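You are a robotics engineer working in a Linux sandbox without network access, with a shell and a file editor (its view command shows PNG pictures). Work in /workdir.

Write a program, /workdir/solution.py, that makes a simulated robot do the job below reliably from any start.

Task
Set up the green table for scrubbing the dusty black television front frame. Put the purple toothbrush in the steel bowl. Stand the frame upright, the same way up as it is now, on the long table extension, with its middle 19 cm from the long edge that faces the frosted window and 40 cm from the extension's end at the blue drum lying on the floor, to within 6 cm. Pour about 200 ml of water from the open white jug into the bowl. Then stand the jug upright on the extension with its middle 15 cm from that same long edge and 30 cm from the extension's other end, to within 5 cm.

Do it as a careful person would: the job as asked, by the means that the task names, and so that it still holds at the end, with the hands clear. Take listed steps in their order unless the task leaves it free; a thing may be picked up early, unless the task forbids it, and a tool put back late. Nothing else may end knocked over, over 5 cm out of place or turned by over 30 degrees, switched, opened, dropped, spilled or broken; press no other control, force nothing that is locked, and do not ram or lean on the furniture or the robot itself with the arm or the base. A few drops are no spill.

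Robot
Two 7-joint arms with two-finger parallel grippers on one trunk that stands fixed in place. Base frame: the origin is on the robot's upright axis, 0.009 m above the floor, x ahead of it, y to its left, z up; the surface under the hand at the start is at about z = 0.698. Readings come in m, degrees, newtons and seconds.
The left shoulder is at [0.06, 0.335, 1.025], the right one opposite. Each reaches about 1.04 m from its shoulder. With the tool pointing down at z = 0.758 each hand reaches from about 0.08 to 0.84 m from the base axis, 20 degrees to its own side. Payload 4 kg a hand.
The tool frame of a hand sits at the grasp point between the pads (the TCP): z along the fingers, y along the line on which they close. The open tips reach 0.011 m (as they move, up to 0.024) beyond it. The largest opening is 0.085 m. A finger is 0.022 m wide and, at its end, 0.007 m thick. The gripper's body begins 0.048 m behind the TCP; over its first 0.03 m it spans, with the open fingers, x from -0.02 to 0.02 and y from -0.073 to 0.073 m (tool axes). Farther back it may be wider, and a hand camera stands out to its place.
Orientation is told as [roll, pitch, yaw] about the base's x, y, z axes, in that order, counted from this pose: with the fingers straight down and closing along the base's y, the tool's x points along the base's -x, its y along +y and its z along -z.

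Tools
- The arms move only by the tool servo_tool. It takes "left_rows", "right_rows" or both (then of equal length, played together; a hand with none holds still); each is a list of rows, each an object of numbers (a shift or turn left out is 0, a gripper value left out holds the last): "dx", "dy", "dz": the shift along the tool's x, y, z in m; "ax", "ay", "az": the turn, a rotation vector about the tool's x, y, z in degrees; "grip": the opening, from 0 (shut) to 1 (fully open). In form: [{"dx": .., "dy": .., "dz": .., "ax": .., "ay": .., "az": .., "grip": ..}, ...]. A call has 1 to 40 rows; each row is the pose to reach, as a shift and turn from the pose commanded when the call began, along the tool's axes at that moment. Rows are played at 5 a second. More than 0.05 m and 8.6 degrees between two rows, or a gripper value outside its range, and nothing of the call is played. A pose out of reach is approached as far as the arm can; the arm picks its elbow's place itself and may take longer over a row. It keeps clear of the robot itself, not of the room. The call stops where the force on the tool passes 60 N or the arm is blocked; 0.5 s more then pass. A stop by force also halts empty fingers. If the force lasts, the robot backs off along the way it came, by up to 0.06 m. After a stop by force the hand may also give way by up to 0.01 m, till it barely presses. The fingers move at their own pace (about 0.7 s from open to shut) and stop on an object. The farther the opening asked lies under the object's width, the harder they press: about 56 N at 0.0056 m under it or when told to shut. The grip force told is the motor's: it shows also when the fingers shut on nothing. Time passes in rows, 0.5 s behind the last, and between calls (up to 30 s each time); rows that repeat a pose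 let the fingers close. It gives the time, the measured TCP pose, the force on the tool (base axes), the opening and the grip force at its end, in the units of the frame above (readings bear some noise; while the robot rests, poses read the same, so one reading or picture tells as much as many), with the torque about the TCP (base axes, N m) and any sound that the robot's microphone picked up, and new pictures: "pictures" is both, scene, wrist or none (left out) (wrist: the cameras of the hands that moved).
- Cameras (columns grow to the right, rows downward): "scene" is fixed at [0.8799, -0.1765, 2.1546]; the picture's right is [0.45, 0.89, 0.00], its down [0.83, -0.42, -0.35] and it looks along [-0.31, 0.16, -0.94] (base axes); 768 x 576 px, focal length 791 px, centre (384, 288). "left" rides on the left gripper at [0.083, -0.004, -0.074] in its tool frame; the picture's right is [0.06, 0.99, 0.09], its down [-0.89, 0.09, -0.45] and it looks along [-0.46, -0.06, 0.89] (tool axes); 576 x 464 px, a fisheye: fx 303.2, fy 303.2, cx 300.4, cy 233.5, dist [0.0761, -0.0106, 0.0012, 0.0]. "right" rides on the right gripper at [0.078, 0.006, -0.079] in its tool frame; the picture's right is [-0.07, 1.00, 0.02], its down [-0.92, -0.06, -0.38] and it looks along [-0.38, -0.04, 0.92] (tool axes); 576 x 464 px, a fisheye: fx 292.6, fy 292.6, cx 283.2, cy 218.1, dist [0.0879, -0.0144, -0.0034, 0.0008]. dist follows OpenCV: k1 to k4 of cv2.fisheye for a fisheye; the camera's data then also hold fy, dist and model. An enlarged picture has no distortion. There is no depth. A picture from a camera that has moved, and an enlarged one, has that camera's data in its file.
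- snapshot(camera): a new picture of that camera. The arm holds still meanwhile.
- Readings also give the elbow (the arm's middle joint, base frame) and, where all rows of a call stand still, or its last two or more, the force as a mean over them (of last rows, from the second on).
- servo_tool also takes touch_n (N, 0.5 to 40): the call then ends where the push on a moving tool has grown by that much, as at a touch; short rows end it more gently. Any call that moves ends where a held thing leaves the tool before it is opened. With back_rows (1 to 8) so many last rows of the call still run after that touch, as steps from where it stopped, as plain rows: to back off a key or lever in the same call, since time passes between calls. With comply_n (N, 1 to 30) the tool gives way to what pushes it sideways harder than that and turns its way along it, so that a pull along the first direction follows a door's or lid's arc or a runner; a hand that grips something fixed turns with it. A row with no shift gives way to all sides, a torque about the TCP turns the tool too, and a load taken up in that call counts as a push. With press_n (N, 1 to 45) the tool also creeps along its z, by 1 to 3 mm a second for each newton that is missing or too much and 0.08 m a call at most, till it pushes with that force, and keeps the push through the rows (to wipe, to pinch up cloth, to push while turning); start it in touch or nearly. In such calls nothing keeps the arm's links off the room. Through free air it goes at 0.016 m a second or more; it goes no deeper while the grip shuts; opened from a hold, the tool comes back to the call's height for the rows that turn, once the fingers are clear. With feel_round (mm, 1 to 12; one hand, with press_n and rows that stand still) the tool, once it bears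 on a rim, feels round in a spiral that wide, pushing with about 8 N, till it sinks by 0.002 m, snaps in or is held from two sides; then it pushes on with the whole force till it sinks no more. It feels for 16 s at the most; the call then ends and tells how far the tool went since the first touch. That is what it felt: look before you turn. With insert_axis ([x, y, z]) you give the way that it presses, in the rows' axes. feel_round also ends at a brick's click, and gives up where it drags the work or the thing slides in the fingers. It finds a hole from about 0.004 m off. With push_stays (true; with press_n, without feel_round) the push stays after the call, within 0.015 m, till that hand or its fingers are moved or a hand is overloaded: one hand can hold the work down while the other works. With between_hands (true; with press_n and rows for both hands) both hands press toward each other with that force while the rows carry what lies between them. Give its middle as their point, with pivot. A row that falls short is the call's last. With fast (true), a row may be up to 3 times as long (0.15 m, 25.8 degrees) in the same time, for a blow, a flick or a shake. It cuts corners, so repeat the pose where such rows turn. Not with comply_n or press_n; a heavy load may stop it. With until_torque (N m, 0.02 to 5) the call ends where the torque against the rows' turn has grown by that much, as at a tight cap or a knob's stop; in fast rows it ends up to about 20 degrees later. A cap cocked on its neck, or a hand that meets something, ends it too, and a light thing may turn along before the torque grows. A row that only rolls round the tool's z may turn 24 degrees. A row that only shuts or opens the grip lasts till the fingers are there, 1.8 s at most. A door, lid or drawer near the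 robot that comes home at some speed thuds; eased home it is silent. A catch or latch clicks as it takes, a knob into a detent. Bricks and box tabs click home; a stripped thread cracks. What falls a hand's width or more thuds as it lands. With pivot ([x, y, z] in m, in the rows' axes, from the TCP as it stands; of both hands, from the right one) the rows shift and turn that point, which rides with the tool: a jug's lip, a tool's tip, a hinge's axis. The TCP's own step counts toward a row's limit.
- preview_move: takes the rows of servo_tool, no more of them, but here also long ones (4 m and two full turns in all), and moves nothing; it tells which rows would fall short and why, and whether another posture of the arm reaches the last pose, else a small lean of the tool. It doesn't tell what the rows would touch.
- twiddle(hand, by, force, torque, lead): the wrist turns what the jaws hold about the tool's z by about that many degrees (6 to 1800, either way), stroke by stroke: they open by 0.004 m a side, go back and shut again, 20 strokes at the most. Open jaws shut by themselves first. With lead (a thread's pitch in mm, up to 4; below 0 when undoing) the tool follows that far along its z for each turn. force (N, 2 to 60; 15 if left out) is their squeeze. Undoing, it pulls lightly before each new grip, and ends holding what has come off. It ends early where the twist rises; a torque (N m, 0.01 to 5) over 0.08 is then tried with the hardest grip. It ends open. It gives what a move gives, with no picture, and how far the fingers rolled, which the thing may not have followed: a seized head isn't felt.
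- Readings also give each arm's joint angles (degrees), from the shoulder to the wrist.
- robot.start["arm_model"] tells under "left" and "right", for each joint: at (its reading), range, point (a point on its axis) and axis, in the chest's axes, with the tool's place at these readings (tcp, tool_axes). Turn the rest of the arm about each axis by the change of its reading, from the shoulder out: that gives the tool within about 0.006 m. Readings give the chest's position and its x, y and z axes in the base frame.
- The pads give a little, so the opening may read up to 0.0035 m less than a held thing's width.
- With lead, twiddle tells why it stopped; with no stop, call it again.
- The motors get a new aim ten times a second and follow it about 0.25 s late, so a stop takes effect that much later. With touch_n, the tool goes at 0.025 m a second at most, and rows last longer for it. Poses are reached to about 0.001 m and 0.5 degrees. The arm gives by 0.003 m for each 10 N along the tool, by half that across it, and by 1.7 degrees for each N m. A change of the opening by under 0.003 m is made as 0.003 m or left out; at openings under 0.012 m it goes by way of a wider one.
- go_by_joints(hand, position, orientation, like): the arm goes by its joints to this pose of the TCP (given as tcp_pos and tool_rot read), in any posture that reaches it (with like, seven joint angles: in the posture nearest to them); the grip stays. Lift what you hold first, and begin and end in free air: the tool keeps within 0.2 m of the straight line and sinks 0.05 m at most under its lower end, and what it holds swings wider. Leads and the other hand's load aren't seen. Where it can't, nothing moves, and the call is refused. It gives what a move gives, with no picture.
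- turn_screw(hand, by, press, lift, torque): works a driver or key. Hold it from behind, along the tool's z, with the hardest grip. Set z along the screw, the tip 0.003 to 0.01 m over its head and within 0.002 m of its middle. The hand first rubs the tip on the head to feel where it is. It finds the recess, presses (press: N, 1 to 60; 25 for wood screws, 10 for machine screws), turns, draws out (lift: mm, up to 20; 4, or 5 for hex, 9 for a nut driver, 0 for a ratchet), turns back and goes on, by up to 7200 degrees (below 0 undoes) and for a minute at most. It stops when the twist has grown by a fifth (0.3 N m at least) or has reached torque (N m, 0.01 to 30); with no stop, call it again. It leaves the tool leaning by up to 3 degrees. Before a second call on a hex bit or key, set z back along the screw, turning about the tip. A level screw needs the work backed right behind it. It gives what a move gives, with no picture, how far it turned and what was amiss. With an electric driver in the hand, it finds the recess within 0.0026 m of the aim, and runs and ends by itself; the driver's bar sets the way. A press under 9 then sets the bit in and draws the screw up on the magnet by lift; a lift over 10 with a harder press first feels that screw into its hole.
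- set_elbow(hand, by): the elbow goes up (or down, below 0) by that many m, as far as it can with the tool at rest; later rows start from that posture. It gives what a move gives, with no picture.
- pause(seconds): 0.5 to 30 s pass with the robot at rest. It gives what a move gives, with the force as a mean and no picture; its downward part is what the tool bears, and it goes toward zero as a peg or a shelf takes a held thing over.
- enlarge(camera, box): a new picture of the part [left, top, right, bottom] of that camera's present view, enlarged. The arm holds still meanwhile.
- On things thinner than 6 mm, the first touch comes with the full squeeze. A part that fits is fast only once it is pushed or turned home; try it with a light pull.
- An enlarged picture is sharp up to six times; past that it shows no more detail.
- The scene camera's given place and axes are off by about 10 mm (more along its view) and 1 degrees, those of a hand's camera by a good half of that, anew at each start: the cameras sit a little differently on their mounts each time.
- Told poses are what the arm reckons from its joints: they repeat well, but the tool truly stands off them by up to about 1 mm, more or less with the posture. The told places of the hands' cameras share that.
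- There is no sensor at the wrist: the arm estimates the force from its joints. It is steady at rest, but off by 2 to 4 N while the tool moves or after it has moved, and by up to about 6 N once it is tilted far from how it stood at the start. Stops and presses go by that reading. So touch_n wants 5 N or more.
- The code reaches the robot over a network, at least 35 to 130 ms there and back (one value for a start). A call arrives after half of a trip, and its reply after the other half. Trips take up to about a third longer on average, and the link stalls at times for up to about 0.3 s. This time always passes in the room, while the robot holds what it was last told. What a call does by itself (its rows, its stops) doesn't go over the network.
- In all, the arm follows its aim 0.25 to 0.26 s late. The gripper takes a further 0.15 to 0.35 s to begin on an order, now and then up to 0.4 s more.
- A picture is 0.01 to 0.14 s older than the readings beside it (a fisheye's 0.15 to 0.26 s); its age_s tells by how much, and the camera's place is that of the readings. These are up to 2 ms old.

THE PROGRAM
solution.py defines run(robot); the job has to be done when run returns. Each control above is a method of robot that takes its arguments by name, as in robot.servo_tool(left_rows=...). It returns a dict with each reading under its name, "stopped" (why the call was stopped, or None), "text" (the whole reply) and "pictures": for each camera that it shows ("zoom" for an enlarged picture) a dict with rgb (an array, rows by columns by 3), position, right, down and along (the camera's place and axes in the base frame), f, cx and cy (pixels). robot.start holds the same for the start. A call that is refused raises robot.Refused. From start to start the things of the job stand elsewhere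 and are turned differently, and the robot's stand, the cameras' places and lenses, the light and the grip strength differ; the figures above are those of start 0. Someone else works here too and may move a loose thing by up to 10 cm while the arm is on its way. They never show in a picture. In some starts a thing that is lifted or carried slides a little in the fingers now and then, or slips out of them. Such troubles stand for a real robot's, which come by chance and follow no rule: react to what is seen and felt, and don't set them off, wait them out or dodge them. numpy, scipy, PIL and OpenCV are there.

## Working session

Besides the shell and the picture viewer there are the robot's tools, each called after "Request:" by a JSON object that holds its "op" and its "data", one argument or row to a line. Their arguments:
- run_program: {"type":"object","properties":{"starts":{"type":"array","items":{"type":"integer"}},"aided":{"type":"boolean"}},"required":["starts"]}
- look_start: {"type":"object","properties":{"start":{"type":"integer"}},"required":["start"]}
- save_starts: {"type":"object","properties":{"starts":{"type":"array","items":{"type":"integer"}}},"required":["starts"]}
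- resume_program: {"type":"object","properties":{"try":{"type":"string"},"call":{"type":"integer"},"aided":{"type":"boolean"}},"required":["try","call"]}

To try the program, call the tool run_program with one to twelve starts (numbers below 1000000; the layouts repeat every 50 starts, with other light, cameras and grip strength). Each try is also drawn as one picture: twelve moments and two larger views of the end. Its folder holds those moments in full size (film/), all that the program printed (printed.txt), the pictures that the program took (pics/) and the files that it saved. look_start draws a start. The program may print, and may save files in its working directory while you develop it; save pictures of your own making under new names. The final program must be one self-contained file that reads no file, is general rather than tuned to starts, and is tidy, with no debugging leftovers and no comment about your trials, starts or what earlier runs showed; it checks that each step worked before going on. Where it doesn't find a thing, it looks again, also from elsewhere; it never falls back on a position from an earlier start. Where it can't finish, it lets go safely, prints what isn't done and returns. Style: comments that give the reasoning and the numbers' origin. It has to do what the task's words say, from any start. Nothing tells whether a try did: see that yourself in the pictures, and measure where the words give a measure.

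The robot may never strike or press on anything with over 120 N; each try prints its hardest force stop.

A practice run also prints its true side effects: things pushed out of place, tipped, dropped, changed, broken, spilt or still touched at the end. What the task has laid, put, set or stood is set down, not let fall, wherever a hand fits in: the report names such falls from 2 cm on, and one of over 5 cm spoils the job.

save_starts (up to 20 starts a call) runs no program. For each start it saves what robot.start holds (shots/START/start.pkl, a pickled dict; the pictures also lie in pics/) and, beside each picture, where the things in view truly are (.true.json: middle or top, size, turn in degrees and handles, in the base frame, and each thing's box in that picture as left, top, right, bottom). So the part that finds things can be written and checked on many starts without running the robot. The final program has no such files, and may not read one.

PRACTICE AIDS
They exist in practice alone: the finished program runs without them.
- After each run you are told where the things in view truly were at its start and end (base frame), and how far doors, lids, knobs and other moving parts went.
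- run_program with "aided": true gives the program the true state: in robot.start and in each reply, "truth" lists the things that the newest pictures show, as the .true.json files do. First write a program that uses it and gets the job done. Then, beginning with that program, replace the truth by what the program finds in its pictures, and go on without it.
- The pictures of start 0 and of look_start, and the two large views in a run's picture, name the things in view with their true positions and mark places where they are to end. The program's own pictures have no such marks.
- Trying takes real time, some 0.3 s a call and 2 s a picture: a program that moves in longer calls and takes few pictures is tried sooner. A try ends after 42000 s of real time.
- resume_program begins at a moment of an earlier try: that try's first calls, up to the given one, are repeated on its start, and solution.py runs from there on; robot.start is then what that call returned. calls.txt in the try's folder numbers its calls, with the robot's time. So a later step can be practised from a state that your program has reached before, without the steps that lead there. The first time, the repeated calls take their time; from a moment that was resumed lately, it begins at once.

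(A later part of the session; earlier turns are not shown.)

View /workdir/runs/032_start733/film.png

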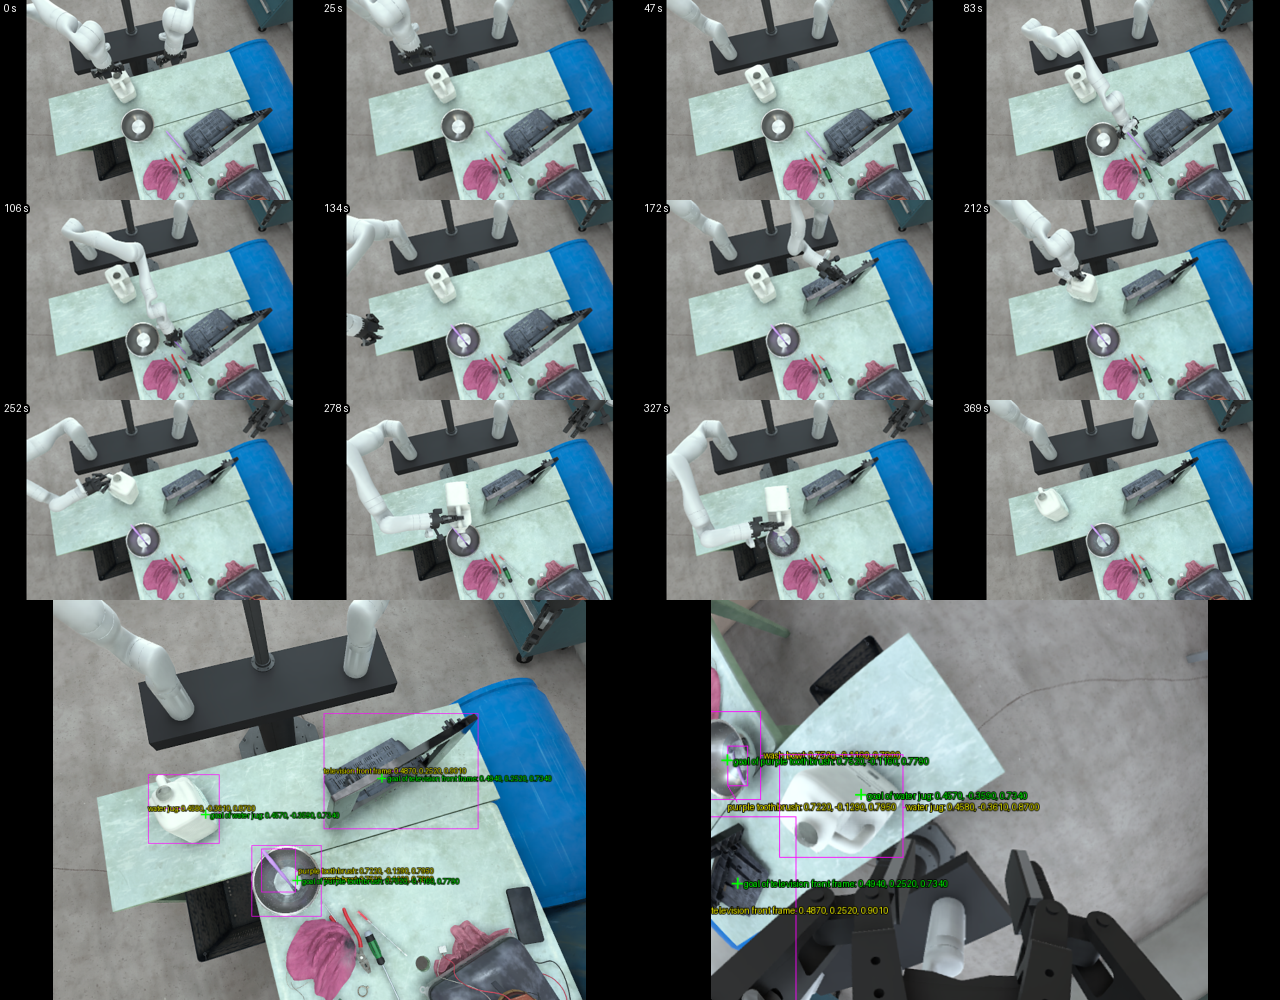

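```bash
cd /workdir && for s in 733 213 341 508; do echo == $s; awk '$2>35 && $2<140 {printf "%s:%s:%s ",$1,$2,substr($4,1,5)}' runs/032_start$s/calls.txt; echo; ls runs/032_start$s/pics/*.png | xargs -n1 basename | tr '\n' ' '; echo; done; grep -n "def " solution.py | grep -i brush
```

```text
== 733
20:35.5:go_by 21:35.6:snaps 22:38.5:go_by 23:41.4:go_by 24:41.5:snaps 25:44.2:go_by 26:47.0:go_by 27:47.1:snaps 28:74.6:go_by 29:74.7:snaps 30:74.9:snaps 31:75.0:snaps 32:78.6:go_by 33:81.2:go_by 34:82.4:servo 35:82.5:snaps 36:82.6:snaps 37:82.8:snaps 38:91.2:go_by 39:93.7:go_by 40:96.2:go_by 41:98.7:go_by 42:99.9:servo 43:100.0:snaps 44:100.1:snaps 45:100.2:snaps 46:104.8:servo 47:106.2:servo 48:109.7:servo 49:110.5:servo 50:111.3:servo 51:113.1:servo 52:114.9:servo 53:118.3:servo 54:118.5:snaps 55:118.6:snaps 56:118.7:snaps 57:120.6:servo 58:123.6:servo 59:125.4:servo 60:128.0:servo 61:130.8:go_by 62:133.6:go_by 63:136.4:go_by 64:139.1:go_by 65:139.2:snaps 66:139.3:snaps 67:139.5:snaps 
000_left.png 000_right.png 000_scene.png 001_left.png 002_right.png 008_left.png 012_left.png 016_left.png 022_right.png 026_right.png 030_right.png 034_scene.png 037_left.png 038_right.png 039_scene.png 044_left.png 045_right.png 046_scene.png 054_left.png 055_right.png 056_scene.png 067_left.png 068_right.png 069_scene.png 080_left.png 081_right.png 082_scene.png 090_left.png 091_right.png 092_scene.png 109_left.png 110_right.png 111_scene.png 115_left.png 116_right.png 117_scene.png 137_left.png 138_right.png 139_scene.png 145_left.png 147_right.png 148_scene.png 150_left.png 151_right.png 152_scene.png 154_left.png 155_right.png 156_scene.png 159_left.png 160_right.png 161_scene.png 170_left.png 171_right.png 172_scene.png 181_left.png 182_right.png 183_scene.png 192_left.png 193_right.png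 194_scene.png 217_left.png 218_right.png 219_scene.png 229_left.png 230_right.png 231_scene.png 232_zoom.png 
== 213
22:37.6:go_by 23:37.7:snaps 24:40.5:go_by 25:43.3:go_by 26:43.3:snaps 27:46.0:go_by 28:48.7:go_by 29:48.8:snaps 30:76.3:go_by 31:76.3:snaps 32:76.4:snaps 33:76.5:snaps 34:78.3:go_by 35:80.8:go_by 36:83.0:go_by 37:84.2:servo 38:84.2:snaps 39:84.3:snaps 40:84.4:snaps 41:88.1:servo 42:89.6:servo 43:92.5:servo 44:93.2:servo 45:94.0:servo 46:95.7:servo 47:97.5:servo 48:101.6:servo 49:101.7:snaps 50:101.7:snaps 51:101.8:snaps 52:103.6:servo 53:106.4:servo 54:108.1:servo 55:110.7:servo 56:111.6:go_by 57:113.5:go_by 58:115.5:go_by 59:115.5:snaps 60:115.5:snaps 61:115.6:snaps 62:119.6:go_by 63:122.2:go_by 64:124.5:go_by 65:126.8:go_by 66:127.9:servo 67:128.0:snaps 68:128.1:snaps 69:128.1:snaps 70:130.8:servo 71:133.0:servo 72:135.2:servo 73:136.7:servo 
000_left.png 000_right.png 000_scene.png 001_left.png 002_right.png 008_left.png 013_left.png 017_left.png 025_right.png 029_right.png 033_right.png 037_scene.png 040_left.png 041_right.png 042_scene.png 048_left.png 049_right.png 050_scene.png 062_left.png 063_right.png 064_scene.png 074_left.png 075_right.png 076_scene.png 083_left.png 084_right.png 085_scene.png 100_left.png 101_right.png 102_scene.png 108_left.png 109_right.png 110_scene.png 126_left.png 127_right.png 128_scene.png 135_left.png 136_right.png 137_scene.png 139_left.png 140_right.png 141_scene.png 143_left.png 144_right.png 145_scene.png 149_left.png 150_right.png 151_scene.png 159_left.png 160_right.png 161_scene.png 169_left.png 170_right.png 171_scene.png 179_left.png 180_right.png 181_scene.png 187_left.png 188_right.png 189_scene.png 216_left.png 217_right.png 218_scene.png 228_left.png 229_right.png 230_scene.png 231_zoom.png 
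== 341
20:35.7:go_by 21:35.8:snaps 22:38.7:go_by 23:41.5:go_by 24:41.7:snaps 25:44.5:go_by 26:47.2:go_by 27:47.4:snaps 28:73.8:go_by 29:73.9:snaps 30:74.0:snaps 31:74.2:snaps 32:76.0:go_by 33:78.7:go_by 34:81.3:go_by 35:82.5:servo 36:82.7:snaps 37:82.8:snaps 38:82.9:snaps 39:86.7:servo 40:88.1:servo 41:91.6:servo 42:92.4:servo 43:93.4:servo 44:95.2:servo 45:97.0:servo 46:101.2:servo 47:101.3:snaps 48:101.5:snaps 49:101.6:snaps 50:103.6:servo 51:106.3:servo 52:108.4:servo 53:111.0:servo 54:111.9:go_by 55:114.4:go_by 56:117.0:go_by 57:117.1:snaps 58:117.2:snaps 59:117.4:snaps 60:121.9:go_by 61:124.6:go_by 62:127.3:go_by 63:128.5:servo 64:128.6:snaps 65:128.7:snaps 66:128.8:snaps 67:131.6:servo 68:133.6:servo 69:135.6:servo 70:137.4:servo 
000_left.png 000_right.png 000_scene.png 001_left.png 002_right.png 008_left.png 012_left.png 016_left.png 022_right.png 026_right.png 030_right.png 034_scene.png 037_left.png 038_right.png 039_scene.png 045_left.png 046_right.png 047_scene.png 059_left.png 060_right.png 061_scene.png 071_left.png 072_right.png 073_scene.png 079_left.png 080_right.png 081_scene.png 097_left.png 098_right.png 099_scene.png 105_left.png 106_right.png 107_scene.png 124_left.png 125_right.png 126_scene.png 133_left.png 134_right.png 135_scene.png 137_left.png 138_right.png 139_scene.png 141_left.png 142_right.png 143_scene.png 147_left.png 148_right.png 149_scene.png 157_left.png 158_right.png 159_scene.png 165_left.png 166_right.png 167_scene.png 176_left.png 177_right.png 178_scene.png 194_left.png 195_right.png 196_scene.png 206_left.png 207_right.png 208_scene.png 209_zoom.png 
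== 508
22:37.8:go_by 23:40.6:go_by 24:40.7:snaps 25:43.5:go_by 26:46.2:go_by 27:46.2:snaps 28:73.6:go_by 29:73.7:snaps 30:73.7:snaps 31:73.8:snaps 32:77.8:go_by 33:80.6:go_by 34:81.8:servo 35:82.0:snaps 36:82.1:snaps 37:82.2:snaps 38:85.9:servo 39:87.3:servo 40:90.5:servo 41:91.3:servo 42:92.0:servo 43:93.8:servo 44:95.6:servo 45:99.2:servo 46:99.3:snaps 47:99.3:snaps 48:99.4:snaps 49:101.3:servo 50:104.1:servo 51:105.8:servo 52:108.4:servo 53:110.7:go_by 54:112.7:go_by 55:112.8:snaps 56:112.9:snaps 57:113.0:snaps 58:116.7:go_by 59:119.2:go_by 60:121.3:go_by 61:123.4:go_by 62:124.6:servo 63:124.7:snaps 64:124.8:snaps 65:124.8:snaps 66:127.6:servo 67:129.6:servo 68:132.7:servo 69:135.3:servo 
000_left.png 000_right.png 000_scene.png 001_left.png 002_right.png 008_left.png 012_left.png 016_left.png 022_right.png 026_right.png 030_right.png 034_scene.png 037_left.png 038_right.png 039_scene.png 044_left.png 045_right.png 046_scene.png 058_left.png 059_right.png 060_scene.png 069_left.png 070_right.png 071_scene.png 078_left.png 079_right.png 080_scene.png 097_left.png 098_right.png 099_scene.png 105_left.png 106_right.png 107_scene.png 123_left.png 124_right.png 125_scene.png 132_left.png 133_right.png 134_scene.png 136_left.png 137_right.png 138_scene.png 140_left.png 141_right.png 142_scene.png 145_left.png 146_right.png 147_scene.png 153_left.png 154_right.png 155_scene.png 160_left.png 161_right.png 162_scene.png 171_left.png 172_right.png 173_scene.png 179_left.png 180_right.png 181_scene.png 190_left.png 191_right.png 192_scene.png 209_left.png 210_right.png 211_scene.png 221_left.png 222_right.png 223_scene.png 224_zoom.png 
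671:def find_brush(view, z):
1293:def brush_grasps(bench, brush):
1306:def brush_routes(bench, brush):
1318:def put_brush_in_bowl(bench):
1345:def brush_is_in_bowl(bench):
```

```bash
cd /workdir && python - <<'E'
from PIL import Image
d='runs/032_start733/pics/'
W=Image.new('RGB',(1536,768))
for i,n in enumerate(['039_scene','046_scene','056_scene','045_right','055_right','068_right']):
    im=Image.open(d+n+'.png').convert('RGB'); im.thumbnail((512,384)); W.paste(im,(512*(i%3),384*(i//3)))
W.save('/tmp/c.png')
E
md5sum solution.py runs/032_start733/solution.py runs/031_start45/solution.py
```

```text
3a0fbcadcdb716f03c0b42765c30ead0  solution.py
3a0fbcadcdb716f03c0b42765c30ead0  runs/032_start733/solution.py
3a0fbcadcdb716f03c0b42765c30ead0  runs/031_start45/solution.py
```

View /tmp/c.png

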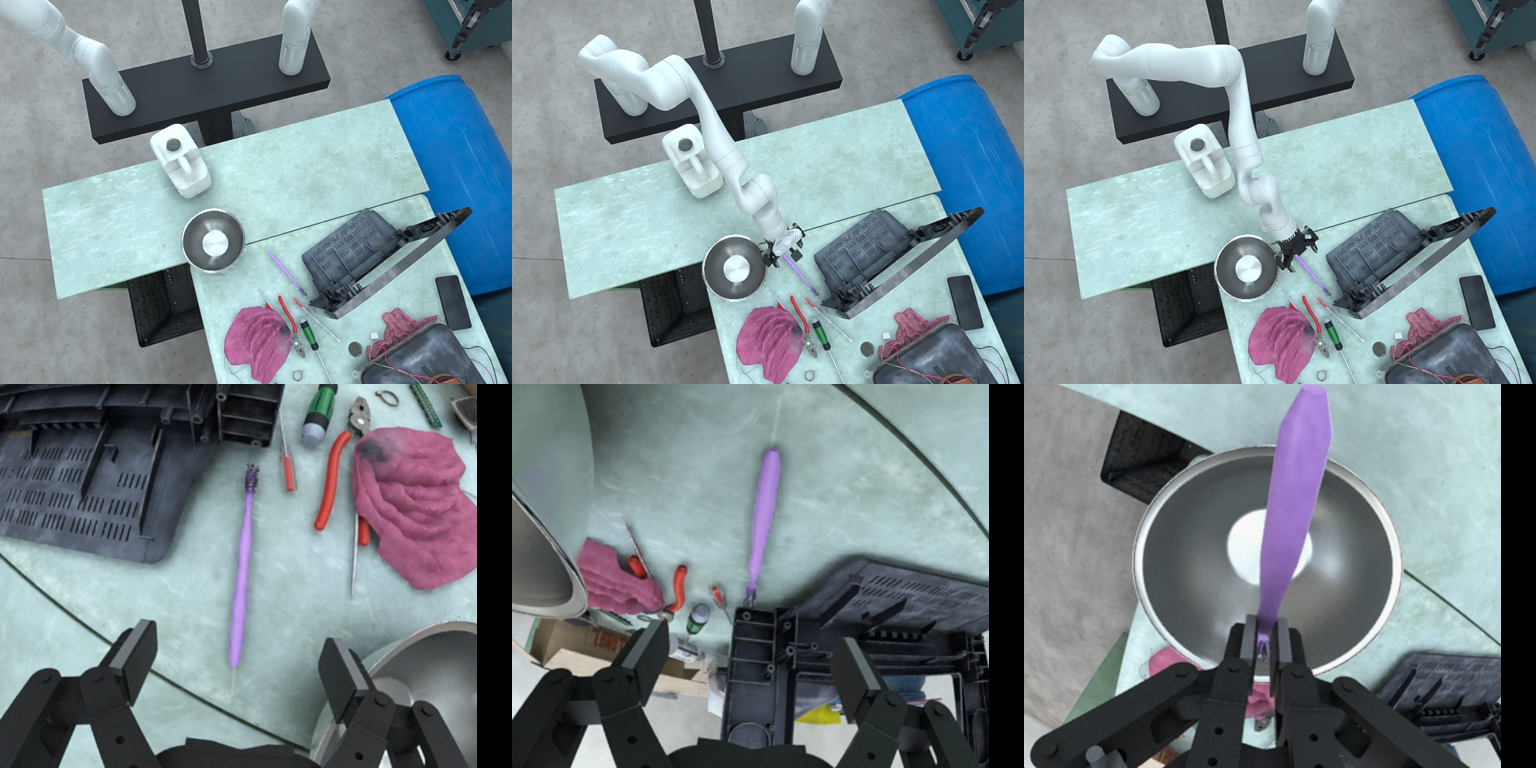

